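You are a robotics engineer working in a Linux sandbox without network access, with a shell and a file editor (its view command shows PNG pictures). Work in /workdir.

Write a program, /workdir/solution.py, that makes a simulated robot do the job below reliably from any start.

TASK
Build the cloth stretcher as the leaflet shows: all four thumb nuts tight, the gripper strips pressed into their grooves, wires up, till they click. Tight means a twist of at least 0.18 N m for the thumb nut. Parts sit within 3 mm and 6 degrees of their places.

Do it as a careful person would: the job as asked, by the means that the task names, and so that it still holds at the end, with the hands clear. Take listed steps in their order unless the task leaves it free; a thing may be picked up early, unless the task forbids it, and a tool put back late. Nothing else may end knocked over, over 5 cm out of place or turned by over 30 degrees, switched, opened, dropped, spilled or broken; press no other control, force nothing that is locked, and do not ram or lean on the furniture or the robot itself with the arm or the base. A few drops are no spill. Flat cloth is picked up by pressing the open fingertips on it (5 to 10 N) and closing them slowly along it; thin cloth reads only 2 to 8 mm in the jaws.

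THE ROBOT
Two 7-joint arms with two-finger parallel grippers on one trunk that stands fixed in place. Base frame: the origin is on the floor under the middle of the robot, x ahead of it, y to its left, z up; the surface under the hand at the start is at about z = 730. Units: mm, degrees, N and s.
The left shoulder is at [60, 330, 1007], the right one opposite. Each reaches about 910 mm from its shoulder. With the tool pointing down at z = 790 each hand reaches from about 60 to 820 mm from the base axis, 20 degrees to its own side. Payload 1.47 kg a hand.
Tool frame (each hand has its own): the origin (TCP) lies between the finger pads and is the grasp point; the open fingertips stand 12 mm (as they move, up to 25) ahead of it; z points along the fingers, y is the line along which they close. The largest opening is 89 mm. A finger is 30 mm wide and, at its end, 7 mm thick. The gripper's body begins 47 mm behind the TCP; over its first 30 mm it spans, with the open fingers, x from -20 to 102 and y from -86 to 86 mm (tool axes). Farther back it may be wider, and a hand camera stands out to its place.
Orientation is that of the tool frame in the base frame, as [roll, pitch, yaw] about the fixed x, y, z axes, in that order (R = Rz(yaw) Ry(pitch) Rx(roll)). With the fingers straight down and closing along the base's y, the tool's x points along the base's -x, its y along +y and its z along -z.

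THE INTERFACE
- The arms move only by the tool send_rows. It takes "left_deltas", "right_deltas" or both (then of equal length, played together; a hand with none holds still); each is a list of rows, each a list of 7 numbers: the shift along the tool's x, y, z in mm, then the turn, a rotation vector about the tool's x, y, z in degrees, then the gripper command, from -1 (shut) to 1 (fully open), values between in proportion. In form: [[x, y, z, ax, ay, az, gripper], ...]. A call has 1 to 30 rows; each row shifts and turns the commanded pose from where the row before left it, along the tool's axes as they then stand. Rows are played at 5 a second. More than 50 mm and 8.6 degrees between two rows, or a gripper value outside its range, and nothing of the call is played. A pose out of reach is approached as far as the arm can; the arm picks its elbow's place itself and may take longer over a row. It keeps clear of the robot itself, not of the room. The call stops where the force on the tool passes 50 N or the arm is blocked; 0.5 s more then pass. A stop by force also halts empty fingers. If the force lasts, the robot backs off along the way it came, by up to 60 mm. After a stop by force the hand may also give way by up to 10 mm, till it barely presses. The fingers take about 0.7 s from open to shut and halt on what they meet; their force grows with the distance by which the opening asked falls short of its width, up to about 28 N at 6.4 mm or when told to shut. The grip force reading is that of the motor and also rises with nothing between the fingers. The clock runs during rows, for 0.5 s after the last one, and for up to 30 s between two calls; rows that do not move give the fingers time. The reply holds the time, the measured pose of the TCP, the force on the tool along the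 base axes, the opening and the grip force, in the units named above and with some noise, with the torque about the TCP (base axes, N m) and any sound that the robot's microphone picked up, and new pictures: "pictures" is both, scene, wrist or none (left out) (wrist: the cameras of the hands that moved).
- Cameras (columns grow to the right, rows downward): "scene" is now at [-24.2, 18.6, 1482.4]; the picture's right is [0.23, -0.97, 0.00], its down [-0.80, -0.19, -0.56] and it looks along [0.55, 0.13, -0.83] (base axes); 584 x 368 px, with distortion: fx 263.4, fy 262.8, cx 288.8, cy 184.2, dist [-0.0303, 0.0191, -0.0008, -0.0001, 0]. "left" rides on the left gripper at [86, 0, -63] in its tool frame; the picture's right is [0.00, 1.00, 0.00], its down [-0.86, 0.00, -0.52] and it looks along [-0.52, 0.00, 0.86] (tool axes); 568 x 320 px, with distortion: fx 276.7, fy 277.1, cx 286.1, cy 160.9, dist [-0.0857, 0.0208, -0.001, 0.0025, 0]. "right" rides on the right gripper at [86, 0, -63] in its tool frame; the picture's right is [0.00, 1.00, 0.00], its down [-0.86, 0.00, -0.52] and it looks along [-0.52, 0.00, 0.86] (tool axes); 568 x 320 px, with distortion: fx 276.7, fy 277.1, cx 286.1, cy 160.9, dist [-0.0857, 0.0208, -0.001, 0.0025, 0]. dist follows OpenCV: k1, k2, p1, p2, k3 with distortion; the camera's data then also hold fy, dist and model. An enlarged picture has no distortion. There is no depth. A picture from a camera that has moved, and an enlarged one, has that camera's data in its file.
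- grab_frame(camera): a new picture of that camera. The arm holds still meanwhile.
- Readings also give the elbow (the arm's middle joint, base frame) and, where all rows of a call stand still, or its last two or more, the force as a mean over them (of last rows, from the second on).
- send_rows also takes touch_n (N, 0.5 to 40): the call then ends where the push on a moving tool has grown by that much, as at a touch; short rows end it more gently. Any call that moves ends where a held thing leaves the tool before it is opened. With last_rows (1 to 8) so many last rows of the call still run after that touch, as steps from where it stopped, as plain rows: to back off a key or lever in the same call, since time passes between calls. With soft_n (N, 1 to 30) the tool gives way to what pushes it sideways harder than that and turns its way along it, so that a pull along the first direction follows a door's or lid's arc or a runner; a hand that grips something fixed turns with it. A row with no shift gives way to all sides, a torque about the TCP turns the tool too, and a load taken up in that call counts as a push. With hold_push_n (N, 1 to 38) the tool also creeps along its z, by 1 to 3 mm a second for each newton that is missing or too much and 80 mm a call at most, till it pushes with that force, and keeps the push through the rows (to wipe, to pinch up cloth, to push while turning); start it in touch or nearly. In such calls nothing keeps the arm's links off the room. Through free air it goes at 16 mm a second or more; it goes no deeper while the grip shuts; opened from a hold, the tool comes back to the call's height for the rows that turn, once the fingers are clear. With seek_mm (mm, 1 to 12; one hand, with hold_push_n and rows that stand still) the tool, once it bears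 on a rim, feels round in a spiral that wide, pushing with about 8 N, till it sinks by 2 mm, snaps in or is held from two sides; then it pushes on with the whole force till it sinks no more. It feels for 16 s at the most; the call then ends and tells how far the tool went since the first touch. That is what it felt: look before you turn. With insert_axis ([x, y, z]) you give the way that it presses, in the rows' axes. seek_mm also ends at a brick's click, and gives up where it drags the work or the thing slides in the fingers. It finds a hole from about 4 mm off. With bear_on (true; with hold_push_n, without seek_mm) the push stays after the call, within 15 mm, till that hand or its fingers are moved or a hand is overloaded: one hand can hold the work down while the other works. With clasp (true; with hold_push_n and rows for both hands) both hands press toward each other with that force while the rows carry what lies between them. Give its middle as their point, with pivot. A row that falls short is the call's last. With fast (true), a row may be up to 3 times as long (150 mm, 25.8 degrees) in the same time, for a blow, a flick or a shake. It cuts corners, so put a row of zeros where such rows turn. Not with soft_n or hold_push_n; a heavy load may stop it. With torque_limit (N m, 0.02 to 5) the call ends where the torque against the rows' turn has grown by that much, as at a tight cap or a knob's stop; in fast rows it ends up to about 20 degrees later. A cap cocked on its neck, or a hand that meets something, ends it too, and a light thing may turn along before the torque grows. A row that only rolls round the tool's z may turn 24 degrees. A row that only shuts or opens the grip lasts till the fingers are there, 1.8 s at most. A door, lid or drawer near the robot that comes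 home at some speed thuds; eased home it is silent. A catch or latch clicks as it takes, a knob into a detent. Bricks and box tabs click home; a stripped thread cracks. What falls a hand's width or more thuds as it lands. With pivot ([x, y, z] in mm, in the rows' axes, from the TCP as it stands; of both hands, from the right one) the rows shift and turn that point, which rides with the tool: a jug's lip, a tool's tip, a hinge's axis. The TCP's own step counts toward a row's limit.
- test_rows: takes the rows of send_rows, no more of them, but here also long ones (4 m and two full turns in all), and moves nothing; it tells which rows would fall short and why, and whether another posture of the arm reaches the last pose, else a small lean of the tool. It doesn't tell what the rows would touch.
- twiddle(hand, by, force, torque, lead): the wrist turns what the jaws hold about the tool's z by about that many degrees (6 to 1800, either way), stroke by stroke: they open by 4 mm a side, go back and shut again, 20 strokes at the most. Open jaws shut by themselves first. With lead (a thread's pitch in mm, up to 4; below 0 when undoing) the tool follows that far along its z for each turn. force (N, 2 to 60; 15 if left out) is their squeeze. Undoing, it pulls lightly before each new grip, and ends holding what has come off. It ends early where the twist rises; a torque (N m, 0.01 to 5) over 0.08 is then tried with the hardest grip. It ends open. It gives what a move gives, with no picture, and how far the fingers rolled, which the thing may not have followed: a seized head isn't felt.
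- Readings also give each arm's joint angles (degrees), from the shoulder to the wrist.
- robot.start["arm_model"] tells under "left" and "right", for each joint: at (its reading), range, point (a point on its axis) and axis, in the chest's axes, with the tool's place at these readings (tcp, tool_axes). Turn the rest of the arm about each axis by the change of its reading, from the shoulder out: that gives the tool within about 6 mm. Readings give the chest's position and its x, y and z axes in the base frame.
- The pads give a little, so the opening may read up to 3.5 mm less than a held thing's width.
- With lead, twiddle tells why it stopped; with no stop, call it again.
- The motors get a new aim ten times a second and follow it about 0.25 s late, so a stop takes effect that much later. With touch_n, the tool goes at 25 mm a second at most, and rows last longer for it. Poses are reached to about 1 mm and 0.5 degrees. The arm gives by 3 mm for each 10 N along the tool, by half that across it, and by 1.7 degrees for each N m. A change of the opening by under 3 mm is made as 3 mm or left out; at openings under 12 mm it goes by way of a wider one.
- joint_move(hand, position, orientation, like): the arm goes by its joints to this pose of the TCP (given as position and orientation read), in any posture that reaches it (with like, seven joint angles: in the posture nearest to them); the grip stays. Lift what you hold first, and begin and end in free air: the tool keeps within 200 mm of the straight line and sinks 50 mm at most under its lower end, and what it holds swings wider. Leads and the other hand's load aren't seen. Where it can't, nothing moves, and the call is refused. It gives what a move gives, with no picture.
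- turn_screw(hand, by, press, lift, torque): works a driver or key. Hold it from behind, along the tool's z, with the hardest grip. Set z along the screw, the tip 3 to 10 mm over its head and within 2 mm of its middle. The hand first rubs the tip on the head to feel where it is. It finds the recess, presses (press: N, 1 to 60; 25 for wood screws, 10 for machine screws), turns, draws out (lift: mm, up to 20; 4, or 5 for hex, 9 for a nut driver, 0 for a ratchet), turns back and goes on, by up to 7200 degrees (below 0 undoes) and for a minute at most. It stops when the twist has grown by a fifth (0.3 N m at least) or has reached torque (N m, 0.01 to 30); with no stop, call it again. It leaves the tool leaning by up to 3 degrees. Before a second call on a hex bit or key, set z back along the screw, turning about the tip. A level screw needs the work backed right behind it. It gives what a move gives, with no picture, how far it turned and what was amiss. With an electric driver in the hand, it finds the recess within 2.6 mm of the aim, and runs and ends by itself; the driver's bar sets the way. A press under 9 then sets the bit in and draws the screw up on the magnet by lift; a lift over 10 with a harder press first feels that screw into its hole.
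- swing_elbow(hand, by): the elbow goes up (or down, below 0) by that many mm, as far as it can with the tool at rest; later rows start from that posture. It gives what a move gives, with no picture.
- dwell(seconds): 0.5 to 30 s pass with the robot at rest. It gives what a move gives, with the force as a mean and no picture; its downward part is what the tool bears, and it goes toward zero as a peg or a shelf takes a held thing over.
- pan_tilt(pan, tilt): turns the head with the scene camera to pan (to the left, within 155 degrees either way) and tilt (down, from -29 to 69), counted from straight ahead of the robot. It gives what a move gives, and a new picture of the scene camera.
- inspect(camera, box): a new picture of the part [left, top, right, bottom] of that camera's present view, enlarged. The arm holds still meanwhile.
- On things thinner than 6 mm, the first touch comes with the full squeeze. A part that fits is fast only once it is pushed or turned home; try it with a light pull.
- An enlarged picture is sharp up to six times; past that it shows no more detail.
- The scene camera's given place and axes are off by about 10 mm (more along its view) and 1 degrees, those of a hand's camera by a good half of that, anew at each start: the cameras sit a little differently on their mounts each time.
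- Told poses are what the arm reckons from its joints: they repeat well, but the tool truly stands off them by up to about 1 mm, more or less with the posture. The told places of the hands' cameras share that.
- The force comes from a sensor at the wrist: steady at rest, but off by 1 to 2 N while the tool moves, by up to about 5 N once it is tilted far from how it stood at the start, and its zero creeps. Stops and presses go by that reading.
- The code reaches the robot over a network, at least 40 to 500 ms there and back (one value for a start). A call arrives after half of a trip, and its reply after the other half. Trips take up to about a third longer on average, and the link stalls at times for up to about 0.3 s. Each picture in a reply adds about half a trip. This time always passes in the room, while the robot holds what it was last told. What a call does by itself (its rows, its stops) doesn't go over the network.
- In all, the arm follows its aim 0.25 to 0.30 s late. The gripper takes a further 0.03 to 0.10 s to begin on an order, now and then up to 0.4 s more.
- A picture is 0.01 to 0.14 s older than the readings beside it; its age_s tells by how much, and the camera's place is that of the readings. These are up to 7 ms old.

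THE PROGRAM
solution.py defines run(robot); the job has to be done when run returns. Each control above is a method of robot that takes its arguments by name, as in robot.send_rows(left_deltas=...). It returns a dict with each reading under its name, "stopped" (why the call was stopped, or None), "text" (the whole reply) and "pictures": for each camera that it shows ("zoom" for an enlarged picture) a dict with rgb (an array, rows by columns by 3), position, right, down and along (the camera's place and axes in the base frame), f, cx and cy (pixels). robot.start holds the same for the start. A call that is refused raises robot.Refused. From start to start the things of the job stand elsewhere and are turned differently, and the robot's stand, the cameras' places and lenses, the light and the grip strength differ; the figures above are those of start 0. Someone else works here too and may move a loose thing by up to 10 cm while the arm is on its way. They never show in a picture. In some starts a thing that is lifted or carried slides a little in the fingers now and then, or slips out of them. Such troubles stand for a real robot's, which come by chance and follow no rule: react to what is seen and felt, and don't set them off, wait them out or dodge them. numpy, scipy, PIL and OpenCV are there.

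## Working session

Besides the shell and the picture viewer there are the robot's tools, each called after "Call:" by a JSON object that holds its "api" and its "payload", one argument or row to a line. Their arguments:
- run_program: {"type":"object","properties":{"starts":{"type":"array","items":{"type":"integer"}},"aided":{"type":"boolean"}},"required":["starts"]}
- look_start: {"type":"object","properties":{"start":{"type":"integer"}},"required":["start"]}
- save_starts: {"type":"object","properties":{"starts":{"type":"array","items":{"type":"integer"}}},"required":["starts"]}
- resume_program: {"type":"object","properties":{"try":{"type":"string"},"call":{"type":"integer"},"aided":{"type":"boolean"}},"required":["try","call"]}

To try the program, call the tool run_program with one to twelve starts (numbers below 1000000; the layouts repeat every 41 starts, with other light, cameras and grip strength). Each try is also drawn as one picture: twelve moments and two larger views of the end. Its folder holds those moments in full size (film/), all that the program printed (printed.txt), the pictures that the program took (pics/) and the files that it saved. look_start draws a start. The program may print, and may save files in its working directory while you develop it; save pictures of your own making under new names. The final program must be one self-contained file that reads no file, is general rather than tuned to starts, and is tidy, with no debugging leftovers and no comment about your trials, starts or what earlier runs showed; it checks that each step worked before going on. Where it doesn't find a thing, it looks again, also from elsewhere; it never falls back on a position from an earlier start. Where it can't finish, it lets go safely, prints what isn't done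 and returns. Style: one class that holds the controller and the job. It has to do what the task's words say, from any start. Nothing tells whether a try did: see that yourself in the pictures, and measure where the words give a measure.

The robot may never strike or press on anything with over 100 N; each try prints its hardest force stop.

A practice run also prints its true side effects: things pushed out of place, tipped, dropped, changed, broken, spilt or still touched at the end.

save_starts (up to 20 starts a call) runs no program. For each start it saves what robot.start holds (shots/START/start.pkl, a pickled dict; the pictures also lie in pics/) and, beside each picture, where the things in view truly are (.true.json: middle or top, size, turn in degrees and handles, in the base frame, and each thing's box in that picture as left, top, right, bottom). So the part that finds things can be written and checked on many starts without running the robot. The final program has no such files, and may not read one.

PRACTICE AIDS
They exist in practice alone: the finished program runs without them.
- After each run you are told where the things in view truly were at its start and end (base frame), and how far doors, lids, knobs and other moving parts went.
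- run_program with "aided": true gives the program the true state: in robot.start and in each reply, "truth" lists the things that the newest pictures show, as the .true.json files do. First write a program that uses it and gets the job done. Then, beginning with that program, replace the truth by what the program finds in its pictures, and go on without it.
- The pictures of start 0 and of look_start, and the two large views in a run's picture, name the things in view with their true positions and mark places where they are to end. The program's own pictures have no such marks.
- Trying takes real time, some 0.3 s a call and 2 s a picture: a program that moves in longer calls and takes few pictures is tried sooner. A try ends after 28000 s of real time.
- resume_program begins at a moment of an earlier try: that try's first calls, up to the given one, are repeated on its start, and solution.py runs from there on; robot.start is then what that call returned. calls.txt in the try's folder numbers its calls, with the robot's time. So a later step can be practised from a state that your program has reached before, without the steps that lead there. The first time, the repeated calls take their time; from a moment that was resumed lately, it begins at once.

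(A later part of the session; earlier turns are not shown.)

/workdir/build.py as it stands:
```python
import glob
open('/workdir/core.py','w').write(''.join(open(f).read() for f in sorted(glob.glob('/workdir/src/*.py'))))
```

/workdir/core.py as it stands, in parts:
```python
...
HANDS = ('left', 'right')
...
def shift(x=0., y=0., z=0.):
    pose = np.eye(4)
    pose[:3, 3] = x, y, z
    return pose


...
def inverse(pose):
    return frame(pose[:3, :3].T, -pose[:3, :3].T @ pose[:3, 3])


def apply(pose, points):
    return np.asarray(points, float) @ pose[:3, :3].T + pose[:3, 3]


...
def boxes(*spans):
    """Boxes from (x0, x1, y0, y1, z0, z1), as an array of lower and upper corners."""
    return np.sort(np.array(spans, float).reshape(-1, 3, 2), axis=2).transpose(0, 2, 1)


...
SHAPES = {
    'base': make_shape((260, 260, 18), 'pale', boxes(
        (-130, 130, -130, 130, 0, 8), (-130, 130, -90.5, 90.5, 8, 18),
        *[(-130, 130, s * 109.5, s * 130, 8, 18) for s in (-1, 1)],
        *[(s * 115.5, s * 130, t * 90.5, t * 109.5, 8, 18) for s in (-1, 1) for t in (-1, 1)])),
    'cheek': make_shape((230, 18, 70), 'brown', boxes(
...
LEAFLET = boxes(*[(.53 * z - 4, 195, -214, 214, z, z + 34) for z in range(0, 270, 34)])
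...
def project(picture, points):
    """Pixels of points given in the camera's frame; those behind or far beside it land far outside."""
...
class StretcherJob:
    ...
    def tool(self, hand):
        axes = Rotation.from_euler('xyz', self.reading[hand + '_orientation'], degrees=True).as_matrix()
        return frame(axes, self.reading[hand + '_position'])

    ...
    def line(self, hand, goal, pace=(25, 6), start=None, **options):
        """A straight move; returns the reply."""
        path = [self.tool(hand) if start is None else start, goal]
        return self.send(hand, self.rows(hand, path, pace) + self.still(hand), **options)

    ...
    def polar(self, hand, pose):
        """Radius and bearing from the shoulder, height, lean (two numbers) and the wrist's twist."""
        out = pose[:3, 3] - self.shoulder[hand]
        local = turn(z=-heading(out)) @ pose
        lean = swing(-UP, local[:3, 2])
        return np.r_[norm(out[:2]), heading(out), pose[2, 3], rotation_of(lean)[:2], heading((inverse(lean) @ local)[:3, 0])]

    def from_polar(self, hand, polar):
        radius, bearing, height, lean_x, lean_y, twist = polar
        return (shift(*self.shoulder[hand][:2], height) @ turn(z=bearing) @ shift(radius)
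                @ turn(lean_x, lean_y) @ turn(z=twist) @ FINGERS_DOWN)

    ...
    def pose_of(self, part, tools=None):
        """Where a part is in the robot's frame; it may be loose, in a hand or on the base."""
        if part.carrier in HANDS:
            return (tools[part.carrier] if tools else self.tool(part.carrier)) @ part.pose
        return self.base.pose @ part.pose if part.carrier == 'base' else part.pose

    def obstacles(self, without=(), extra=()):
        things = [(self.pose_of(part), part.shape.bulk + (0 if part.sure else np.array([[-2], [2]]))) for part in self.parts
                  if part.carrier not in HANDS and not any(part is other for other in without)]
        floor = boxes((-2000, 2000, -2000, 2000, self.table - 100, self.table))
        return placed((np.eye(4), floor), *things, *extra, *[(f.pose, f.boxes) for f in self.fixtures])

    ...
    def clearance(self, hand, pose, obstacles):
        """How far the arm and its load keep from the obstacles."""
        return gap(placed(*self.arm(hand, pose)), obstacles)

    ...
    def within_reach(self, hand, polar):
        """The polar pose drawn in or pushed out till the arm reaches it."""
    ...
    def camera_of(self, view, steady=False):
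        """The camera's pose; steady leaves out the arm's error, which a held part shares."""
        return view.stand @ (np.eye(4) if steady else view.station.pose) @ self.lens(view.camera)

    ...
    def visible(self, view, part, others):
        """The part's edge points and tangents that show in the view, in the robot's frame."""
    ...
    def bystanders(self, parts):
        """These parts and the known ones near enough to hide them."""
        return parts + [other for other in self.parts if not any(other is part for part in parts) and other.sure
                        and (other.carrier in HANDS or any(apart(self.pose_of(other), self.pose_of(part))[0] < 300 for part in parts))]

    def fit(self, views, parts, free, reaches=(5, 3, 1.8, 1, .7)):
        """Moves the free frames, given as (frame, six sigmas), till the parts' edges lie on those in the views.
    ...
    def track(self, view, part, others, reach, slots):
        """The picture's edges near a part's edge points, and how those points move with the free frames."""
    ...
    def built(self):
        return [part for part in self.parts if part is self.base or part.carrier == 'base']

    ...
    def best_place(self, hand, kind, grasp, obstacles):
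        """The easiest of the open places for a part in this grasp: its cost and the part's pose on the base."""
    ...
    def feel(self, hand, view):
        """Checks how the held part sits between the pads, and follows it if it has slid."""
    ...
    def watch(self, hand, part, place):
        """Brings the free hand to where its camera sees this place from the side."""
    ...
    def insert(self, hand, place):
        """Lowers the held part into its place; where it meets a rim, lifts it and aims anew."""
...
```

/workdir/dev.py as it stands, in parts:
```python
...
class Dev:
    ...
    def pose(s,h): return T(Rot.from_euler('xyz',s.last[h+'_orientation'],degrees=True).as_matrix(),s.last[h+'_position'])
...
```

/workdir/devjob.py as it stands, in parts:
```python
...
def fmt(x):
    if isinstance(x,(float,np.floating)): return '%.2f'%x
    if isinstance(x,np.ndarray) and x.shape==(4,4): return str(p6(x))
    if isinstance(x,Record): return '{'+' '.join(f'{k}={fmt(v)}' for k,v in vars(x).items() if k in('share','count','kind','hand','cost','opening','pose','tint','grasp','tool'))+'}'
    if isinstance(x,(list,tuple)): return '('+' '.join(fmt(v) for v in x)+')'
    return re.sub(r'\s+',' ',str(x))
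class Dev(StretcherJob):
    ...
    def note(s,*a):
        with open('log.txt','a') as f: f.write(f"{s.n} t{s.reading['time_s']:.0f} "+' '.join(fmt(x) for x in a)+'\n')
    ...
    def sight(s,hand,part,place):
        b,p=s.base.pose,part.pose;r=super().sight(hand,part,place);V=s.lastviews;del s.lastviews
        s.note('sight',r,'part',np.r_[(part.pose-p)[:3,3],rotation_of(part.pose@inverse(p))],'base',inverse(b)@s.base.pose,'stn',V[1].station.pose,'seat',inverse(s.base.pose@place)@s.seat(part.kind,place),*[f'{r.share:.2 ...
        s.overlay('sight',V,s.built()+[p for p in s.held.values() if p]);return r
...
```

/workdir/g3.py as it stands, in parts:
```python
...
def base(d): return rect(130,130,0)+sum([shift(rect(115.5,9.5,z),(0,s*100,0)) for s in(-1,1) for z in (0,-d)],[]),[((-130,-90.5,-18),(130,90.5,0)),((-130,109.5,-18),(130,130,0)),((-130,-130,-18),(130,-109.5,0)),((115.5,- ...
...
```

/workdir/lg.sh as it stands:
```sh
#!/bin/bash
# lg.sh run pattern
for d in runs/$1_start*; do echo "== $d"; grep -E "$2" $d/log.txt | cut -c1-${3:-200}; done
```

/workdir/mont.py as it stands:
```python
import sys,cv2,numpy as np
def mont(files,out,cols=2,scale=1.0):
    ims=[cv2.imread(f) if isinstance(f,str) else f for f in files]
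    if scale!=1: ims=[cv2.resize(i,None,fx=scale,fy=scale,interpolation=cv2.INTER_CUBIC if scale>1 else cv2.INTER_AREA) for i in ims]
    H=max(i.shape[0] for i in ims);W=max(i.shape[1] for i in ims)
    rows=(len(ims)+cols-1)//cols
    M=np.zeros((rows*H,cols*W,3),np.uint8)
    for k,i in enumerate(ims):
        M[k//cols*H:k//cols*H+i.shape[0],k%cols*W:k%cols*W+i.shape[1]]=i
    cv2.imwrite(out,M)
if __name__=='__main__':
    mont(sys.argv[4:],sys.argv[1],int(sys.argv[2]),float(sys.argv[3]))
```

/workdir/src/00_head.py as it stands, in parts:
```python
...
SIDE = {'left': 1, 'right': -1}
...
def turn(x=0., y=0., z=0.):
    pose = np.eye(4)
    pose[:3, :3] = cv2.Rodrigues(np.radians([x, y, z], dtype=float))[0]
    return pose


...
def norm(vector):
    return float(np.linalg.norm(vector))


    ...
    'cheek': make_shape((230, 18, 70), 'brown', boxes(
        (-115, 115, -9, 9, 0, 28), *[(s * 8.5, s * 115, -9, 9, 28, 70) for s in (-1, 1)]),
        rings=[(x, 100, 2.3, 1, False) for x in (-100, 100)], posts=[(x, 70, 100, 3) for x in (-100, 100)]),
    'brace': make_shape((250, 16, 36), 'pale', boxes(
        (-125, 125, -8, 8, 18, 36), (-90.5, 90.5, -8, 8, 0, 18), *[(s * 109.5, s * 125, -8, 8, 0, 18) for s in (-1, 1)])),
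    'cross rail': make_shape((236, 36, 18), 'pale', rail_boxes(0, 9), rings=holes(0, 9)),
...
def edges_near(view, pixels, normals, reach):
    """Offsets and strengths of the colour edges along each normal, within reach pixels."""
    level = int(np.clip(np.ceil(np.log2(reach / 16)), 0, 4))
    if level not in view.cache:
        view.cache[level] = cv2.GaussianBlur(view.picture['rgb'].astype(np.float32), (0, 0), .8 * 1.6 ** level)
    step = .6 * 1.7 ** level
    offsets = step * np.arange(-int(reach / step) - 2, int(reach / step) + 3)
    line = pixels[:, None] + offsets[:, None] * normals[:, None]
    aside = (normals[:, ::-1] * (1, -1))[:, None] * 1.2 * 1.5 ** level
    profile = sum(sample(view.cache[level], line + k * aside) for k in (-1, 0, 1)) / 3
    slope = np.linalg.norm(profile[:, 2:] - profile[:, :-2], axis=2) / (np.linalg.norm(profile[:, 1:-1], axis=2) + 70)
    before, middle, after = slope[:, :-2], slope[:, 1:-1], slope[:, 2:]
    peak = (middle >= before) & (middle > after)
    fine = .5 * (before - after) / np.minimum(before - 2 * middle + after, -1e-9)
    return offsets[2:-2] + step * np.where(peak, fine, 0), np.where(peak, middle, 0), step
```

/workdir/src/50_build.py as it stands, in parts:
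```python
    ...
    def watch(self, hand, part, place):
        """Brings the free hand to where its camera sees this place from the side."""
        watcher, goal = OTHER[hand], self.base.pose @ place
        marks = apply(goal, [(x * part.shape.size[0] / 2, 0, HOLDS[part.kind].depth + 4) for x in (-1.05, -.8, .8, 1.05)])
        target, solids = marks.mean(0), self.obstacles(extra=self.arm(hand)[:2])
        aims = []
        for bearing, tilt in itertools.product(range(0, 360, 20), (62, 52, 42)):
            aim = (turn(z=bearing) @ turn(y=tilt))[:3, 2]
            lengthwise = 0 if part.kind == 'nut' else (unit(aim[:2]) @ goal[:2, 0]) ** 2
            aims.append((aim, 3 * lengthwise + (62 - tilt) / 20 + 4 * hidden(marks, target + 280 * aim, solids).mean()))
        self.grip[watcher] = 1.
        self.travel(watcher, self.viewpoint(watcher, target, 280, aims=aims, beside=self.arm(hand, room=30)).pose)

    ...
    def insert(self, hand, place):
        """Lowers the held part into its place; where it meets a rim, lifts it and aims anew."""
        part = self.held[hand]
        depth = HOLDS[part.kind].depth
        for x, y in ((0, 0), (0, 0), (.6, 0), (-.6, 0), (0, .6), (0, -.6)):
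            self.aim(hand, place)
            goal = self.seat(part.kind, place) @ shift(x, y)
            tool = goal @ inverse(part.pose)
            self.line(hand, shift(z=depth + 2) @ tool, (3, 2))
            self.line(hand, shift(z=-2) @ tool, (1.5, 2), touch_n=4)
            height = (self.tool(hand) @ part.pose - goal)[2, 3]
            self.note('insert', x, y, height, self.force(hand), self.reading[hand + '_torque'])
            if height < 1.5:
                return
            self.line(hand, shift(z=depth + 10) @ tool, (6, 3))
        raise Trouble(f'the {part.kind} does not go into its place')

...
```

```bash
cd /workdir && ./lg.sh 010 'sight|insert|confirm|ADD|take ' 230 | sed 's/  */ /g' | head -90
```

```text
== runs/010_start0
38 t41 ADD cheek cpu 12.58 real 39.65
42 t56 take cheek {hand=left grasp={tool=[ 26. 0. 59.9 180. 0. 0. ] cost=0.33} opening=32.00 cost=1.02}
54 t72 sight {share=0.94 count=399} part [ 1.17 -0.12 0.18 0.15 0.39 0.07] base [-0.46 0.14 -0.11 0.01 0.01 -0.19] stn [ 0.44 0.77 -0.5 -0.04 0.01 0.03] seat [0. 0. 0. 0. 0. 0.] 1.00
57 t77 insert 0 0 9.59 [-0.3 0.6 -1. ] (0.03 -0.08 0.04)
61 t79 sight {share=0.94 count=398} part [-0.34 -0.08 0.6 0.07 -0.06 0.04] base [-0.16 0.02 0.06 0.02 -0.01 -0.01] stn [ 0.45 0.98 -0.63 -0.05 0.04 0.03] seat [0. 0. 0. 0. 0. 0.] 0.99
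64 t83 insert 0 0 8.49 [ 0.2 0.1 -1.7] (0.03 -0.03 0.02)
68 t84 sight {share=0.93 count=402} part [ 0.37 -0. -0.29 0.07 0.1 -0.06] base [ 0.25 -0.13 0.15 -0.01 0.02 -0.05] stn [ 0.39 0.7 -0.58 -0.05 0.02 0.08] seat [0. 0. 0. 0. 0. 0.] 1.00
71 t89 insert 0.60 0 9.90 [ 0. -0.1 -1.5] (0.01 -0.06 0.01)
75 t90 sight {share=0.91 count=397} part [ 0.2 0.02 -0.13 0.03 0.09 -0.11] base [-0.12 0.19 -0.02 0.01 -0.01 -0.07] stn [ 0.22 0.66 -0.43 -0.05 0.01 0.07] seat [0. 0. 0. 0. 0. 0.] 0.99
78 t96 insert -0.60 0 0.54 [ 0.7 0. -1.5] (0.00 -0.10 0.00)
83 t99 sight {share=0.87 count=447} part [-0.2 0.1 -0.09 0.09 0.13 -0.22] base [-0.13 0.16 -0.08 0. 0.01 0.1 ] stn [ 0.11 0.65 -0.4 -0.1 0. 0.04] seat [0. 0. 0. 0. 0. 0.] 1.00 0.87
83 t99 confirm {share=0.87 count=447} [-0.2 0.1 -0.09 0.09 0.13 -0.22]
83 t99 ADD cheek cpu 15.02 real 74.51
88 t106 take cheek {hand=left grasp={tool=[-26. -0. 59.9 180. -0. 0. ] cost=0.33} opening=32.00 cost=0.33}
102 t125 sight {share=0.92 count=462} part [ 3.59 -1.06 -3.6 1.2 -0.05 0.24] base [ 1.35 -0.52 0.35 -0.02 0.01 0.24] stn [ 0.36 0.42 -0.55 -0.02 0.01 -0.01] seat [0. 0. 0. 0. 0. 0.] 0.98 0.94
105 t130 insert 0 0 9.56 [ 0. 0.2 -1.2] (-0.01 0.04 0.00)
109 t131 sight {share=0.92 count=451} part [ 0.02 0.13 0.16 -0.02 -0.01 -0.08] base [-0.26 0.17 0.07 -0.05 -0. 0. ] stn [ 0.36 0.67 -0.43 -0.01 -0.01 -0.02] seat [0. 0. 0. 0. 0. 0.] 0.90 0.91
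112 t137 insert 0 0 0.03 [-0.8 2.7 -0.8] (0.18 0.02 -0.03)
117 t140 sight {share=0.89 count=500} part [-0.07 0.46 -0.11 0.44 -0.03 0.1 ] base [ 0.04 0.02 -0.07 0.03 0.03 0.03] stn [-0. 0.32 -0.17 -0.04 0.03 -0.04] seat [0. 0. 0. 0. 0. 0.] 1.00 0.91 0.89
117 t140 confirm {share=0.89 count=500} [-0.07 0.46 -0.11 0.44 -0.03 0.1 ]
117 t140 ADD brace cpu 17.19 real 98.40
123 t149 take brace {hand=left grasp={tool=[-110.18 0. 37.67 179.01 -0. 18.82] cost=6.10} opening=30.00 cost=7.18}
141 t179 take brace {hand=left grasp={tool=[ 55. -0. 39.89 0. 180. 0. ] cost=1.89} opening=30.00 cost=2.89}
154 t199 sight {share=0.87 count=293} part [-0.75 -0.05 0.6 0.03 -0.23 -0.1 ] base [-1.57 1.1 -0.62 0.01 0.1 0.02] stn [ 2.43 0.49 -0.58 -0.04 0.14 -0.03] seat [-0.05 0.01 0. 0. -0. 0.03] 0.97 0.80 0.85
157 t209 insert 0 0 1.37 [ 0. -0.2 0.2] (0.09 -0.02 0.00)
162 t212 sight {share=0.79 count=204} part [-0.46 0.26 1.03 0.08 -0.25 -0.06] base [-0.28 -0.13 -0.19 0.04 0.05 -0.03] stn [ 2.63 0.24 -0.55 -0.01 0.15 0. ] seat [ 0.01 0.09 -0.01 0. -0. 0.04] 0.99 0.80 0.90 0.80
162 t212 confirm {share=0.79 count=204} [ 0.26 0.46 1.03 -0.25 -0.08 -0.06]
162 t212 ADD cross rail cpu 21.08 real 144.90
167 t221 take cross rail {hand=left grasp={tool=[ 0. -0. 27.15 0. 180. 0. ] cost=0.00} opening=50.00 cost=0.35}
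179 t238 sight {share=0.74 count=429} part [ 0.16 0.41 -1.62 0.02 0.23 0.16] base [ 0.57 0.34 0.56 -0. -0.04 -0.15] stn [ 0.24 -1.05 -0.15 0.05 0.02 0.04] seat [ 0.01 0.07 0. -0. 0. 0.02] 0.92 0.51 0.39 0.84
182 t243 insert 0 0 28.14 [-0.7 0.5 0.3] (-0.04 0.02 -0.02)
186 t244 sight {share=0.75 count=415} part [ 0.09 0.15 -0.4 -0.06 0.03 -0.01] base [-0.05 -0.3 -0.15 -0.01 -0.03 0.05] stn [ 0.43 -1.03 -0.38 0.05 0.02 0.03] seat [-0.05 0.12 -0. 0. -0. 0.06] 0.92 0.55 0.39 0.85
189 t253 insert 0 0 0.23 [ 0.1 -0.3 0.6] (0.06 0.00 0.01)
194 t256 sight {share=0.79 count=545} part [-0.49 0.23 0.16 -0.02 0.15 0.07] base [ 0.73 -0.4 0.54 0.02 0.01 -0.02] stn [ 1.4 -0.53 0.21 -0. 0.08 0.06] seat [-0.13 0.04 -0. 0. 0. -0.02] 0.91 0.67 0.94 0.92 0.79
194 t256 confirm {share=0.79 count=545} [0.23 0.49 0.16 0.15 0.02 0.07]
194 t256 ADD cross rail cpu 23.78 real 176.37
199 t265 take cross rail {hand=left grasp={tool=[ -0. 0. 27.15 180. -0. -0. ] cost=0.00} opening=50.00 cost=0.25}
208 t280 Traceback (most recent call last): File "solution.py", line 11, in run for _ in PLACES[kind]: j.add(kind) ~~~~~^^^^^^ File "/workdir/devjob.py", line 66, in add s.keep('add',[]);s.note('ADD',kind,'cpu',time.process_time()
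== runs/010_start1
40 t43 ADD cheek cpu 12.76 real 39.59
44 t61 take cheek {hand=right grasp={tool=[ 26. 0. 59.9 180. 0. 0. ] cost=0.33} opening=32.00 cost=1.08}
58 t82 sight {share=0.89 count=516} part [ 2.61 0.39 4.85 0.17 3.79 -0.02] base [-1.1 -0.27 -0.5 0.01 -0.04 -0.14] stn [ 0.29 0.47 -1.15 0.01 -0.07 -0.06] seat [0. 0. 0. 0. 0. 0.] 0.86
62 t84 sight {share=0.91 count=505} part [-0.03 0.19 -0.01 -0.06 -0.01 -0.06] base [ 0.01 -0.1 0.11 -0.02 -0. -0. ] stn [ 0.25 0.54 -1.18 0.01 -0.07 -0.06] seat [0. 0. 0. 0. 0. 0.] 0.86
65 t88 insert 0 0 8.78 [ 0.1 -0.1 -2.2] (0.02 -0.03 0.00)
69 t90 sight {share=0.92 count=510} part [ 0.12 0.17 0.09 -0.09 0.09 0.01] base [ 0. 0.21 -0.27 0. -0.01 -0.03] stn [ 0.53 0.42 -1.19 0. -0.07 -0.07] seat [0. 0. 0. 0. 0. 0.] 0.88
72 t96 insert 0 0 -0.11 [-0.1 0.1 -2.3] (0.01 -0.05 0.01)
77 t99 sight {share=0.94 count=533} part [ 0.11 -0.29 -0.32 -0.28 0.22 -0.25] base [-0.61 -0.28 0.21 0.03 -0.07 0.14] stn [-0.1 -0.09 -0.83 0.01 -0.14 -0.06] seat [0. 0. 0. 0. 0. 0.] 0.88 0.94
77 t99 confirm {share=0.94 count=533} [ 0.11 -0.29 -0.32 -0.28 0.22 -0.25]
77 t99 ADD cheek cpu 15.28 real 68.81
82 t106 take cheek {hand=right grasp={tool=[-26. 0. 59.9 180. 0. 0. ] cost=0.33} opening=32.00 cost=0.33}
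95 t122 sight {share=0.91 count=450} part [ 2.21 0.63 1.42 -0.33 2.75 0.05] base [ 0.76 -0.08 0.06 0.05 -0.03 -0.02] stn [ 0.38 -0.16 -0.79 0.01 -0.06 -0.02] seat [0. 0. 0. 0. 0. 0.] 0.94 0.65
99 t124 sight {share=0.93 count=426} part [-0.05 0.12 0.09 -0.06 0.03 -0.07] base [ 0.23 -0.24 0.07 0.03 -0. -0.03] stn [ 0.32 -0.05 -0.88 0. -0.05 -0.01] seat [0. 0. 0. 0. 0. 0.] 1.00 0.69
102 t130 insert 0 0 -0.12 [ 0.1 0.3 -2.1] (-0.02 0.03 -0.04)
107 t133 sight {share=0.92 count=510} part [-0.24 -0.06 -0.19 0.08 0.01 0.19] base [-0.34 -0.03 -0.3 -0.02 -0.02 -0.05] stn [-0.28 -0.27 -0.17 0.02 -0.05 -0.01] seat [0. 0. 0. 0. 0. 0.] 1.00 0.89 0.93
107 t133 confirm {share=0.92 count=510} [-0.24 -0.06 -0.19 0.08 0.01 0.19]
107 t133 ADD brace cpu 17.27 real 87.68
112 t141 take brace {hand=left grasp={tool=[ 60.18 -0. 37.67 -0. -168. -0. ] cost=2.15} opening=23.00 cost=4.03}
131 t169 take brace {hand=right grasp={tool=[-55. 0. 39.89 180. 0. -0. ] cost=1.89} opening=30.00 cost=2.80}
143 t187 sight {share=0.82 count=291} part [ 0.73 0.91 2.12 0.02 -2.41 -0.16] base [ 1.22 0.14 0.41 -0.02 -0.01 0.05] stn [-0.1 -0.48 0.17 0.05 -0.01 -0.05] seat [ 0.11 0.14 0. 0. -0. -0.1 ] 1.00 0.90 0.94
147 t189 sight {share=0.77 count=267} part [ 0.05 0.06 0.09 -0.05 0.01 0.03] base [-0.06 -0.12 0.07 0.01 0. 0.01] stn [-0.1 -0.59 0.27 0.05 -0.02 -0.05] seat [ 0.05 0.06 -0. 0. 0. -0.05] 1.00 0.89 0.95
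150 t197 insert 0 0 18.95 [-0.1 0.1 0.1] (-0.06 0.00 0.00)
154 t199 sight {share=0.84 count=285} part [-0.05 0.07 0.07 -0.04 0.06 -0.01] base [-0.1 0.2 -0.17 0.01 -0.01 -0.01] stn [-0. -0.33 0.34 0.04 -0.02 -0.04] seat [ 0.07 0.08 -0. -0. 0. -0.05] 1.00 0.90 0.93
157 t207 insert 0 0 19.06 [ 0. -0.2 0. ] (0.07 -0.07 0.26)
161 t209 sight {share=0.85 count=284} part [-0.02 -0.03 -0.01 -0.12 -0.05 0.01] base [ 0.08 -0.29 -0.09 0.01 0.01 -0.03] stn [ 0.07 -0.58 0.4 0.05 -0.01 -0.03] seat [ 0.03 0.11 -0.01 0. -0. -0.04] 1.00 0.86 0.93
164 t217 insert 0.60 0 19.06 [ 0.3 0.3 -0.2] (-0.11 0.04 0.01)
168 t219 sight {share=0.81 count=292} part [-0.04 0.07 0.02 -0.06 -0.02 0.02] base [ 0.03 -0.02 0.15 0.01 0.02 0.01] stn [-0.16 -0.68 0.41 0.04 -0.02 -0.01] seat [ 0.08 0.08 -0.01 -0. 0. -0.04] 1.00 0.88 0.93
171 t227 insert -0.60 0 18.89 [ 0.3 0.3 -0.1] (-0.09 0.03 0.01)
175 t229 sight {share=0.84 count=284} part [ 0.12 0.06 -0.01 -0.05 -0.02 0.02] base [-0. 0.2 -0.2 0. -0. -0.01] stn [-0.07 -0.49 0.54 0.03 -0.01 -0.02] seat [ 0.07 0.12 -0.01 -0. -0. -0.05] 1.00 0.91 0.93
178 t235 insert 0 0.60 29.20 [ 2.4 0.4 -1.6] (-0.01 -0.04 0.03)
182 t237 sight {share=0.77 count=289} part [ 0.04 0.01 -0.45 -0. 0.16 0.01] base [-0.26 0.09 0.1 -0.04 -0.02 0.02] stn [-0.08 -0.53 0.47 0.01 -0.03 -0.01] seat [ 0.09 0.09 -0.01 -0. -0. -0.02] 1.00 0.90 0.93
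185 t245 insert 0 -0.60 18.05 [ 1.1 1.6 -1.7] (0.02 0.05 0.05)
186 t247 Traceback (most recent call last): File "solution.py", line 11, in run for _ in PLACES[kind]: j.add(kind) ~~~~~^^^^^^ File "/workdir/devjob.py", line 66, in add s.keep('add',[]);s.note('ADD',kind,'cpu',time.process_time()
== runs/010_start4
40 t51 ADD cheek cpu 12.82 real 42.43
44 t72 take cheek {hand=right grasp={tool=[ 26. 0. 59.9 180. -0. 0. ] cost=0.33} opening=32.00 cost=1.08}
59 t97 sight {share=0.88 count=401} part [-0.41 0.21 0.69 -0.09 0.05 -0.26] base [-0.63 0.25 -0.37 0.02 0. -0.04] stn [ 1.58 -0.18 -1.16 -0. 0.04 0.02] seat [0. 0. 0. 0. 0. 0.] 0.99
62 t104 insert 0 0 0.13 [ 0.2 -0.2 -2. ] (0.04 -0.03 0.03)
67 t108 sight {share=0.89 count=452} part [ 0.56 -0.3 -0.19 0.04 -0.03 0.02] base [ 0.21 0.07 -0.25 0.03 -0.02 -0.04] stn [ 1.47 -0.09 -0.75 -0.03 0.08 0.06] seat [0. 0. 0. 0. 0. 0.] 1.00 0.88
67 t108 confirm {share=0.89 count=452} [ 0.56 -0.3 -0.19 0.04 -0.03 0.02]
67 t108 ADD cheek cpu 14.73 real 66.57
72 t117 take cheek {hand=right grasp={tool=[-26. -0. 59.9 180. -0. 0. ] cost=0.33} opening=32.00 cost=0.35}
84 t136 sight {share=0.77 count=443} part [-0.27 0.05 -0. 0.06 -0.2 -0.29] base [ 0.62 0.06 -0.08 0.06 0. 0.09] stn [ 0.83 -0.11 -0.36 0.01 -0.01 0.05] seat [0. 0. 0. 0. 0. 0.] 0.75 0.78
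87 t144 insert 0 0 -0.30 [ 0.4 0. -1.2] (0.07 0.15 0.07)
92 t148 sight {share=0.92 count=513} part [-0.28 -0.45 -0.2 -0.35 0.12 0. ] base [ 0.17 -0.05 -0.22 0.06 0.02 -0.09] stn [ 1.38 -0.25 -0.72 -0.03 0.07 -0. ] seat [0. 0. 0. 0. 0. 0.] 0.87 0.85 0.92
92 t148 confirm {share=0.92 count=513} [-0.28 -0.45 -0.2 -0.35 0.12 0. ]
92 t148 ADD brace cpu 16.66 real 87.15
97 t158 take brace {hand=left grasp={tool=[-115.12 0. 39.25 176.07 -0. 37.42] cost=7.08} opening=30.00 cost=7.55}
115 t192 take brace {hand=left grasp={tool=[ 55. -0. 39.89 -0. -180. -0. ] cost=1.89} opening=30.00 cost=2.78}
130 t218 sight {share=0.94 count=316} part [0.12 0.03 0.67 0.1 0.42 0.06] base [-0.65 0.1 -0.17 -0.16 0. -0.01] stn [ 0.23 -0.25 0.59 -0.04 0.06 0.07] seat [ 0.1 -0.02 -0.01 -0. -0. 0.05] 0.91 0.82 0.93
```

```bash
cd /workdir && python mont.py v/a.png 3 1 runs/010_start0/ov/0061_sight_*.jpg runs/010_start1/ov/0154_sight_*.jpg && cat shots/0/*.true.json shots/0/pics/*scene.true.json 2>/dev/null | head -c 700
```

```text
{"time_s": 0.0, "things": [{"name": "side cheek", "centre": [552.0, -38.0, 788.0], "size": [230.0, 18.0, 100.0], "yaw": 0.0, "tilt": 0, "foot_top_z": [738.0, 838.0], "box": [337, 138, 354, 205]}, {"name": "side cheek", "centre": [552.0, -92.0, 788.0], "size": [230.0, 18.0, 100.0], "yaw": 0.0, "tilt": 0, "foot_top_z": [738.0, 838.0], "box": [353, 141, 370, 209]}, {"name": "brace", "centre": [552.0, 311.0, 756.0], "size": [250.0, 16.0, 36.0], "yaw": 0.0, "tilt": 0, "foot_top_z": [738.0, 774.0], "box": [236, 129, 263, 186]}, {"name": "cross rail", "centre": [672.0, 468.0, 747.0], "size": [236.0, 36.0, 18.0], "yaw": -90.0, "tilt": 0, "foot_top_z": [738.0, 756.0], "box": [207, 121, 253, 137]}, {"
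```

View /workdir/v/a.png

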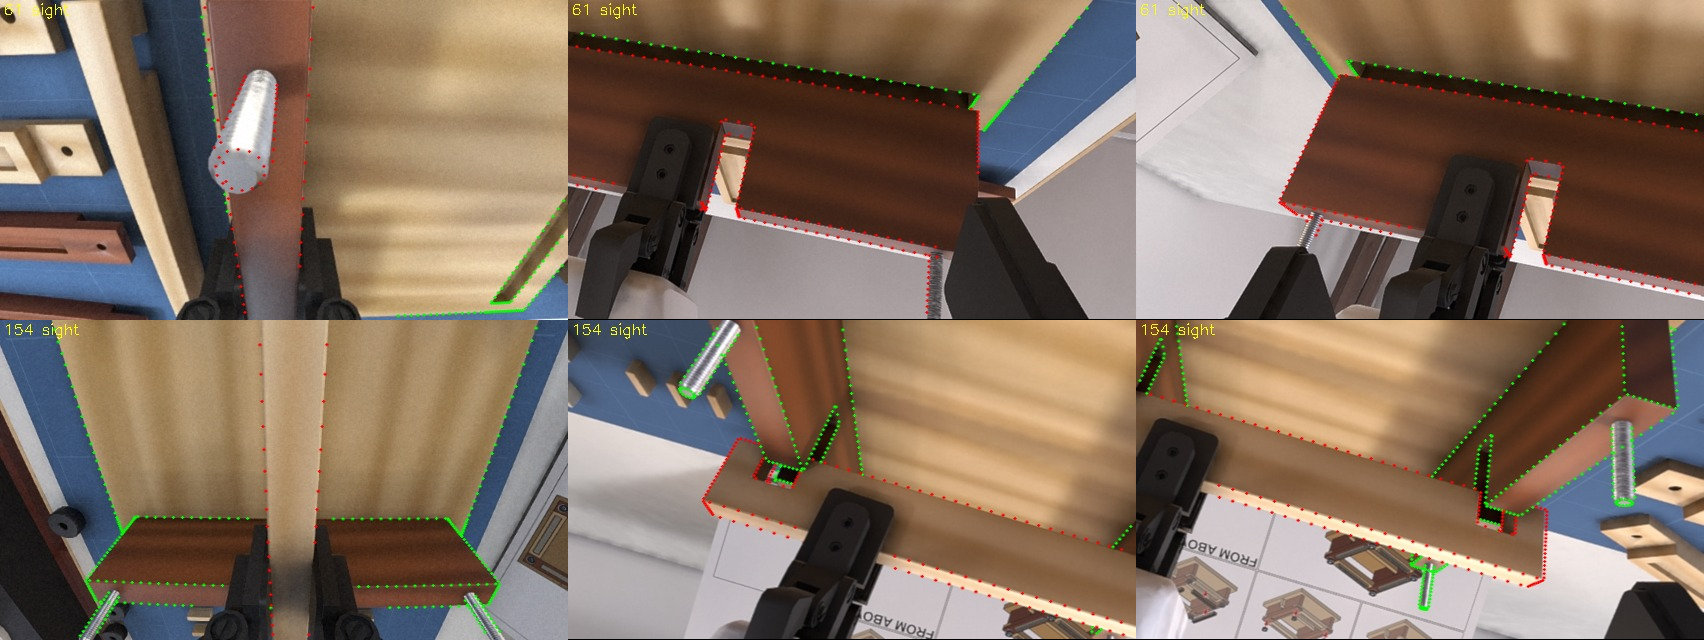

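```bash
cd /workdir && cat > ol.py <<'E'
"""offline helpers for st/*.pkl"""
import sys,glob,pickle
sys.path.insert(0,'/workdir')
from devjob import *
class R: Refused=Exception
def load(f):
    d=f.rsplit('/st/',1)[0]
    st,V,_=pickle.load(open(f,'rb'))
    fs=sorted(glob.glob(d+'/st/*stock.pkl'))
    r=R();r.start=pickle.load(open(fs[0],'rb'))[2] if fs else pickle.load(open('/workdir/shots/0/start.pkl','rb'))
    j=StretcherJob(r);vars(j).update(st);j.note=lambda*a:print(*[fmt(x) for x in a])
    for p in j.parts+[j.mat]: p.shape=SHAPES[p.kind]
    for x in j.fixtures:
        if x.boxes.shape==LEAFLET.shape and np.allclose(x.boxes,LEAFLET): x.boxes=LEAFLET
    return j,V
def crop(j,v,parts,point,half=14,size=420):
    cam=j.camera_of(v);c=project(v.picture,apply(inverse(cam),point[None]))[0]
    sc=v.picture['f']/apply(inverse(cam),point)[2];k=size/(2*half*sc)
    M=np.array([[k,0,size/2-k*c[0]],[0,k,size/2-k*c[1]]])
    im=cv2.warpAffine(np.ascontiguousarray(v.picture['rgb'][...,::-1]),M,(size,size),flags=cv2.INTER_CUBIC)
    im=(255*(im/255.)**.7).astype(np.uint8)
    for p in parts:
        P,_,cam=j.visible(v,p,j.bystanders(parts))
        for u in project(v.picture,apply(inverse(cam),P)):
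            u=M@np.r_[u,1];cv2.circle(im,tuple(int(a) for a in u*16),24,(0,0,255) if p.carrier in HANDS else(0,255,0),-1,cv2.LINE_AA,4)
    return im
def sheet(ims,cols,out):
    while len(ims)%cols: ims.append(0*ims[0])
    cv2.imwrite(out,np.vstack([np.hstack(ims[i:i+cols]) for i in range(0,len(ims),cols)]))
E
cat > t6.py <<'E'
from ol import *
ims=[]
for f,pts in (('runs/010_start1/st/0154_base.pkl',[(-100,0,8),(100,0,8)]),('runs/010_start0/st/0061_base.pkl',[(-112,0,0),(112,0,0)])):
    j,V=load(f);h=[h for h in HANDS if j.held[h]][0];p=j.held[h]
    it=iter(V[1:]);j.snap=lambda *a:V[0];j.side_views=lambda *a:V[1:]
    place=j.best_place(h,p.kind,p.grasp,j.obstacles())[1]
    print(j.sight(h,p,place))
    parts=j.built()+[p]
    for v,pt in zip(V[1:],pts):
        w=apply(j.pose_of(p,v.tools),pt);ims.append(crop(j,v,parts,w,24))
    for v,pt in zip(V[1:],pts):
        w=apply(j.pose_of(p,v.tools),np.array(pt)*(1,1,0)+(0,0,p.shape.size[2]));ims.append(crop(j,v,parts,w,24))
sheet(ims,4,'v/a.png')
E
python t6.py
```

```text
namespace(share=np.float64(0.8442767929612545), count=285, evidence=np.float64(126.61888599395752))
namespace(share=np.float64(0.9384039889777726), count=398, evidence=np.float64(214.28478761315344))
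```

View /workdir/v/a.png

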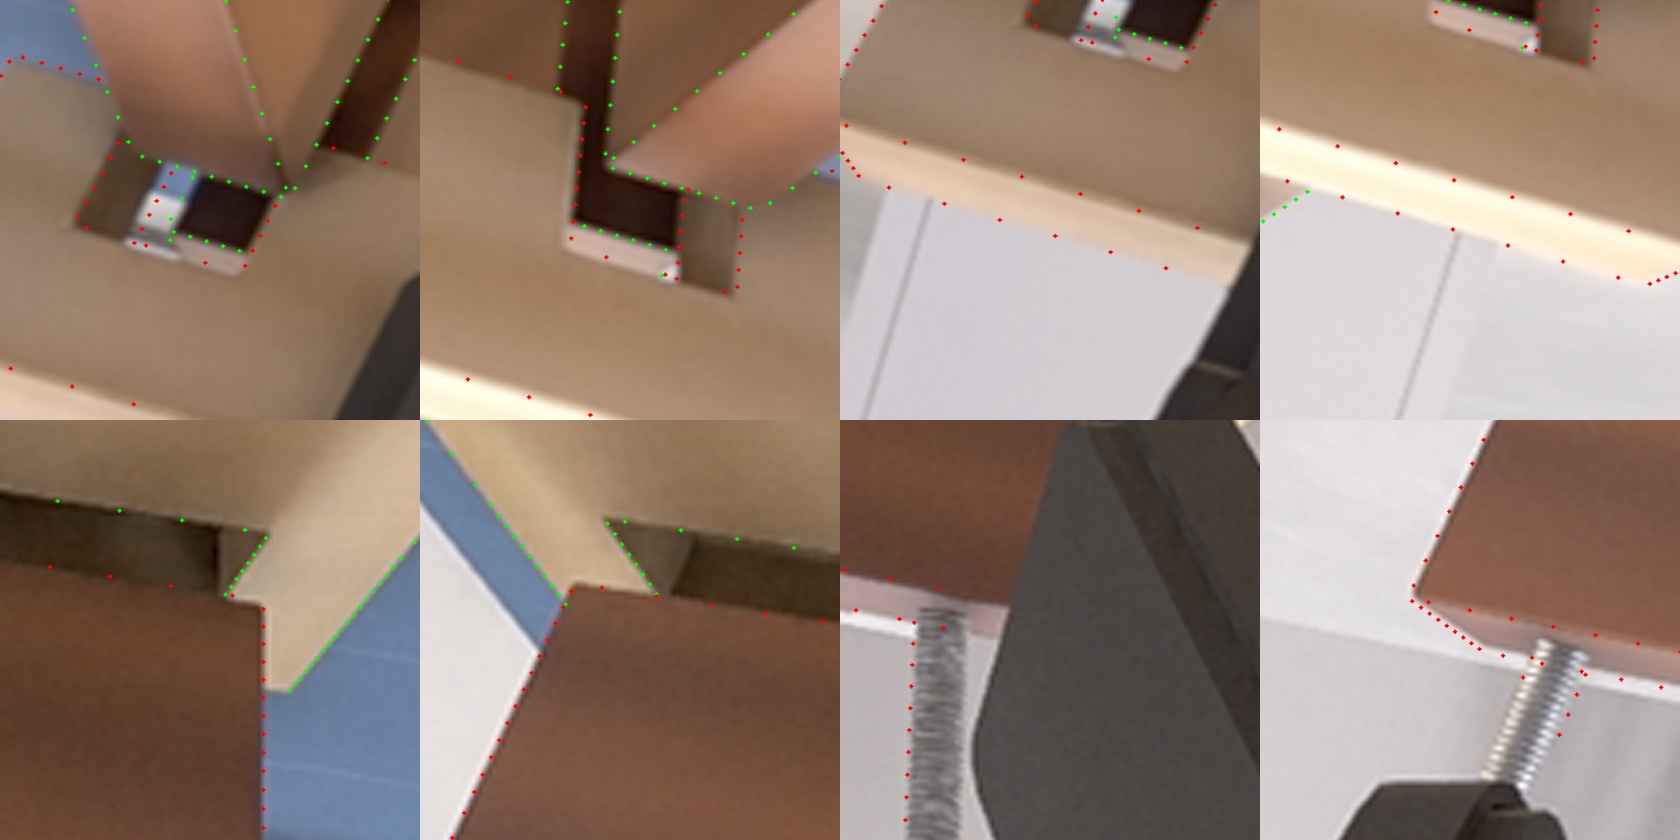

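```bash
cd /workdir && python - <<'E'
def sub(f,a,b):
    s=open(f).read(); assert s.count(a)==1,(f,a,s.count(a)); open(f,'w').write(s.replace(a,b))
sub('src/00_head.py',"""axis=2) / (np.linalg.norm(profile[:, 1:-1], axis=2) + 70)
""","""axis=2)
""")
sub('src/00_head.py',"np.where(peak, middle, 0), step","peak * middle / (np.linalg.norm(profile[:, 2:-2], axis=2) + 70), step")
E
python build.py; cat > t7.py <<'E'
from ol import *
import collections
acc=collections.defaultdict(list)
run=sys.argv[1]
for f in sorted(glob.glob(f'runs/{run}_start*/st/*_base.pkl')):
    j,V=load(f)
    if len(V)<2 or V[0].camera=='scene': continue
    h=V[0].camera;p=j.held[h] or j.parts[-1]
    parts=j.built()+([p] if p.carrier==h else [])
    free=[(j.base,(1.5,1.5,.7,.1,.1,.4)),(V[1].station,(1,1,1,.15,.15,.15))]+[(q,(3,.4,2,.4,2,.4) if q.carrier==h else (.5,.5,1,.2,.2,.2)) for q in parts if q is not j.base]
    j.fit(V,parts,free,(4,2.5,1.6,1,.7,.5,.5))
    for v in V:
        for q in parts:
            t=j.track(v,q,j.bystanders(parts),1.3,{id(q):0})
            if not t or t.scale<1.5: continue
            P,T,_=j.visible(v,q,j.bystanders(parts));pose=j.pose_of(q,v.tools)
            L=apply(inverse(pose),P);T=T@pose[:3,:3];G=t.jacobian[:,:3]@q.pose[:3,:3]
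            k=(np.minimum(t.strengths,.15)*np.exp(-.5*(t.offsets/t.scale/1.)**2)).argmax(1);i=np.arange(len(k))
            off,st=t.offsets[i,k],t.strengths[i,k]
            for l,tt,g,o,s_ in zip(L,T,G,off,st):
                if abs(tt).max()<.999 or s_<.025: continue
                ax=abs(tt).argmax();sg=np.array([np.sign(l[0]) or 1,np.sign(l[1]) or 1,1])
                u,w=[a for a in range(3) if a!=ax];l=l*sg;g=g*sg;n=norm(g)
                acc[q.kind,'xyz'[ax],'%s=%.1f'%('xyz'[u],l[u]),'%s=%.1f'%('xyz'[w],l[w])].append((g[u]/n,g[w]/n,o/n))
for k in sorted(acc):
    a=np.array(acc[k])
    if len(a)<40: continue
    w=np.ones(len(a))
    for _ in range(8):
        A=a[:,:2]*w[:,None];x=np.linalg.solve(A.T@a[:,:2]+np.eye(2)*len(a)*.01,A.T@a[:,2]);r=a[:,2]-a[:,:2]@x;w=1/(1+(r/.3)**2)
    print(*k,len(a),x.round(2),'mad %.2f'%np.median(abs(r)),'cond',np.sqrt((a[:,:2]**2).mean(0)).round(1))
E
python t7.py 010
```

```text
base x y=109.5 z=18.0 858 [-0.22 -0.07] mad 0.08 cond [0.5 0.9]
base x y=130.0 z=-0.0 53 [-0.43  0.64] mad 0.18 cond [0.6 0.8]
base x y=130.0 z=0.0 279 [-0.41  0.59] mad 0.27 cond [0.6 0.8]
base x y=130.0 z=18.0 620 [ 0.12 -0.12] mad 0.13 cond [0.5 0.9]
base x y=90.5 z=18.0 1616 [-0.   -0.02] mad 0.06 cond [0.7 0.7]
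base y x=115.5 z=18.0 272 [ 0.33 -0.25] mad 0.10 cond [0.8 0.6]
base y x=130.0 z=18.0 1156 [ 0.04 -0.05] mad 0.04 cond [0.7 0.7]
base z x=130.0 y=130.0 104 [ 0.05 -0.43] mad 0.09 cond [0.9 0.5]
brace x y=8.0 z=-0.0 52 [-0.14  0.2 ] mad 0.11 cond [0.5 0.9]
brace x y=8.0 z=0.0 742 [-0.14  0.23] mad 0.16 cond [0.5 0.9]
brace x y=8.0 z=18.0 67 [-0.13  0.3 ] mad 0.17 cond [0.4 0.9]
brace x y=8.0 z=36.0 1756 [-0.14 -0.09] mad 0.14 cond [0.6 0.8]
brace y x=125.0 z=36.0 177 [-0.13 -0.17] mad 0.18 cond [0.6 0.8]
brace z x=109.5 y=8.0 241 [ 0.6 -0.4] mad 0.14 cond [0.9 0.4]
brace z x=125.0 y=8.0 398 [-0.07 -0.03] mad 0.06 cond [0.9 0.5]
brace z x=90.5 y=8.0 237 [ 0.15 -0.01] mad 0.19 cond [0.9 0.4]
cheek x y=9.0 z=-0.0 156 [-0.04 -0.02] mad 0.14 cond [0.5 0.9]
cheek x y=9.0 z=0.0 608 [0.01 0.14] mad 0.19 cond [0.5 0.9]
cheek x y=9.0 z=28.0 273 [-0.13  0.63] mad 0.24 cond [0.6 0.8]
cheek x y=9.0 z=70.0 4828 [-0.14 -0.04] mad 0.14 cond [0.6 0.8]
cheek y x=102.3 z=100.0 53 [-0.03 -0.05] mad 0.36 cond [0.6 0.8]
cheek y x=115.0 z=70.0 785 [-0.04 -0.11] mad 0.14 cond [0.6 0.8]
cheek y x=8.5 z=70.0 1242 [0.07 0.05] mad 0.14 cond [0.7 0.7]
cheek y x=97.7 z=100.0 51 [-0.11 -0.04] mad 0.10 cond [0.6 0.8]
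cheek z x=100.8 y=2.9 162 [-0.03 -0.05] mad 0.19 cond [0.3 1. ]
cheek z x=101.1 y=2.8 61 [-0.15 -0.41] mad 0.87 cond [0.4 0.9]
cheek z x=101.7 y=2.5 89 [-0.09 -0.12] mad 0.16 cond [0.6 0.8]
cheek z x=101.8 y=2.4 98 [-0.01 -0.01] mad 0.04 cond [0.6 0.8]
cheek z x=102.3 y=1.9 170 [0.09 0.05] mad 0.14 cond [0.8 0.6]
cheek z x=102.4 y=1.8 67 [ 0.06 -0.01] mad 0.09 cond [0.8 0.6]
cheek z x=102.6 y=1.5 97 [-0.07 -0.05] mad 0.24 cond [0.9 0.5]
cheek z x=102.6 y=1.6 55 [-0.06 -0.02] mad 0.16 cond [0.9 0.5]
cheek z x=102.9 y=0.7 146 [-0.08  0.02] mad 0.38 cond [1.  0.2]
cheek z x=115.0 y=9.0 1997 [-0.15 -0.11] mad 0.18 cond [0.8 0.7]
cheek z x=8.5 y=9.0 2304 [-0.05 -0.11] mad 0.16 cond [0.8 0.6]
cheek z x=97.1 y=0.6 141 [ 0.28 -0.03] mad 0.27 cond [1.  0.2]
cheek z x=97.1 y=0.7 48 [ 0.34 -0.07] mad 0.19 cond [1.  0.2]
cheek z x=97.4 y=1.5 165 [ 0.53 -0.33] mad 0.33 cond [0.9 0.5]
cheek z x=97.6 y=1.8 179 [ 0.07 -0.04] mad 0.43 cond [0.8 0.6]
cheek z x=98.3 y=2.5 150 [ 0.03 -0.06] mad 0.05 cond [0.6 0.8]
cheek z x=98.4 y=2.5 89 [ 0.03 -0.03] mad 0.02 cond [0.5 0.8]
cheek z x=99.1 y=2.9 148 [ 0.04 -0.14] mad 0.26 cond [0.3 1. ]
cheek z x=99.8 y=3.0 48 [-0.01 -0.06] mad 0.10 cond [0.1 1. ]
cross rail x y=18.0 z=0.0 109 [-0.51  0.4 ] mad 0.05 cond [0.5 0.8]
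cross rail x y=18.0 z=18.0 251 [-0.08  0.04] mad 0.07 cond [0.7 0.7]
cross rail x y=18.0 z=9.0 136 [-0.11  0.01] mad 0.09 cond [0.6 0.8]
cross rail x y=8.5 z=18.0 269 [ 0.03 -0.07] mad 0.09 cond [0.8 0.6]
cross rail y x=118.0 z=9.0 71 [-0.31  0.23] mad 0.32 cond [0.7 0.7]
cross rail y x=70.6 z=18.0 67 [-0.51  0.29] mad 0.58 cond [0.9 0.5]
cross rail y x=81.5 z=18.0 122 [-0.04  0.  ] mad 0.36 cond [0.9 0.5]
```

```bash
cd /workdir && grep -h Traceback runs/010_start8/log.txt runs/010_start0/log.txt| sed 's/File/\nFile/g' | cut -c1-150 | grep -v devjob; cat >> ol.py <<'E'
def settool(j,h,T):
    j.reading[h+'_position']=T[:3,3].tolist();j.reading[h+'_orientation']=Rotation.from_matrix(T[:3,:3]).as_euler('xyz',degrees=True).tolist()
E
cat > t8.py <<'E'
from ol import *
for d in (8,0,4):
    j,V=load(sorted(glob.glob(f'runs/010_start{d}/st/*feel.pkl'))[-1]);h=V[0].camera;p=j.held[h];w=OTHER[h]
    place=j.best_place(h,p.kind,p.grasp,j.obstacles())[1]
    settool(j,h,shift(z=HOLDS[p.kind].depth + 12) @ j.base.pose @ place @ inverse(p.pose))
    def travel(hand,goal):
        a,b=j.polar(hand,j.tool(hand)),j.polar(hand,goal);print(d,h,p6(j.tool(h)),hand,a,b,p6(goal))
        O=j.obstacles(extra=j.arm(h,room=10))
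        print(np.round([j.clearance(hand,j.from_polar(hand,j.within_reach(hand,a+(b-a)*k)),O) for k in np.linspace(0,1,15)]))
    j.travel=travel;j.watch(h,p,place)
E
python t8.py
```

```text
50 t78 Traceback (most recent call last): 
File "solution.py", line 11, in run for _ in PLACES[kind]: j.add(kind) ~~~~~^^^^^^ 
File "/workdir/core.py", line 1418, in add self.watch(hand, part, place) ~~~~~~~~~~^^^^^^^^^^^^^^^^^^^ 
File "/workdir/core.py", line 1339, in watch self.travel(watcher, self.viewpoint(watcher, target, 280, aims=aims, beside=self.arm(hand, room=30)).pose
File "/workdir/core.py", line 533, in travel rows = [row for leg in self.route(hand, self.tool(hand), goal) for row in self.rows(hand, leg, pace)] ~~~
File "/workdir/core.py", line 522, in route raise Trouble('no free way for the arm') core.Trouble: no free way for the arm 
208 t280 Traceback (most recent call last): 
File "solution.py", line 11, in run for _ in PLACES[kind]: j.add(kind) ~~~~~^^^^^^ 
File "/workdir/core.py", line 1418, in add self.watch(hand, part, place) ~~~~~~~~~~^^^^^^^^^^^^^^^^^^^ 
File "/workdir/core.py", line 1339, in watch self.travel(watcher, self.viewpoint(watcher, target, 280, aims=aims, beside=self.arm(hand, room=30)).pose
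File "/workdir/core.py", line 533, in travel rows = [row for leg in self.route(hand, self.tool(hand), goal) for row in self.rows(hand, leg, pace)] ~~~
File "/workdir/core.py", line 522, in route raise Trouble('no free way for the arm') core.Trouble: no free way for the arm 
8 left [438.17  90.56 828.2  180.    -0.13  -0.  ] right [ 327.89  -31.99 1021.1    -0.2    -0.2    -0.21] [575.25  65.34 851.09 -55.55  -0.66   1.88] [300.12 193.09 851.09 107.14  71.2   36.31]
[  60.   60.   60.   60.   60.   60.   60.   32.  -42. -102. -110.  -79.  -48.   -5.   25.]
0 left [ 462.14  139.84  886.55  126.98 -127.47   -0.21] right [ 329.36  -31.97 1020.7     0.     -0.1     0.07] [540.18  63.97 930.71 -52.59 -43.93  20.1 ] [297.04 155.29 930.71  94.97  85.62  76.78]
[ 60.  60.  60.  60.  60.  60.  60.  60.  60.   7. -14. -24.   6.  11.  54.]
4 left [ 462.65   40.72  885.    127.34 -127.05    0.28] right [ 329.54  -32.06 1020.6     0.1     0.2     0.05] [455.42  58.01 937.07 -44.73 -46.98  33.53] [301.24  56.38 937.07  90.48  92.96  70.4 ]
[ 60.  60.  60.  60.  60.  60.  60.  60.  20.  -4. -37.  -6.   8.  11.  47.]
```

```bash
cd /workdir && python - <<'E'
def sub(f,a,b):
    s=open(f).read(); assert s.count(a)==1,(f,a,s.count(a)); open(f,'w').write(s.replace(a,b))
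sub('src/50_build.py',"""itertools.product(range(0, 360, 20), (62, 52, 42)):
            aim = (turn(z=bearing) @ turn(y=tilt))[:3, 2]""","""itertools.product(range(30, 151, 15), (62, 52, 42)):
            aim = (turn(z=SIDE[watcher] * bearing) @ turn(y=tilt))[:3, 2]""")
sub('src/50_build.py',"""            self.line(hand, shift(z=depth + 2) @ tool, (3, 2))
""","""            self.line(hand, shift(z=depth + 2) @ tool, (3, 2))
            self.note('off', inverse(shift(z=depth + 2) @ goal) @ self.tool(hand) @ part.pose)
""")
sub('src/50_build.py',"self.note('insert', x, y, height,","self.note('insert', x, y, height, inverse(goal) @ self.tool(hand) @ part.pose,")
sub('src/50_build.py',"(0, .6), (0, -.6)):","(0, .6), (0, -.6), (1.2, 0), (-1.2, 0), (0, 1.2), (0, -1.2)):")
sub('src/00_head.py',"(-115, 115, -9, 9, 0, 28), *[(s * 8.5, s * 115, -9, 9, 28, 70)","(-115, 115, -9, 9, 0, 28.5), *[(s * 8.5, s * 115, -9, 9, 28.5, 70)")
sub('src/00_head.py',"(-125, 125, -8, 8, 18, 36), (-90.5, 90.5, -8, 8, 0, 18), *[(s * 109.5, s * 125, -8, 8, 0, 18)","(-125, 125, -8, 8, 18.4, 36), (-90.5, 90.5, -8, 8, 0, 18.4), *[(s * 109.8, s * 125, -8, 8, 0, 18.4)")
E
python build.py
```

```text
(no output)
```

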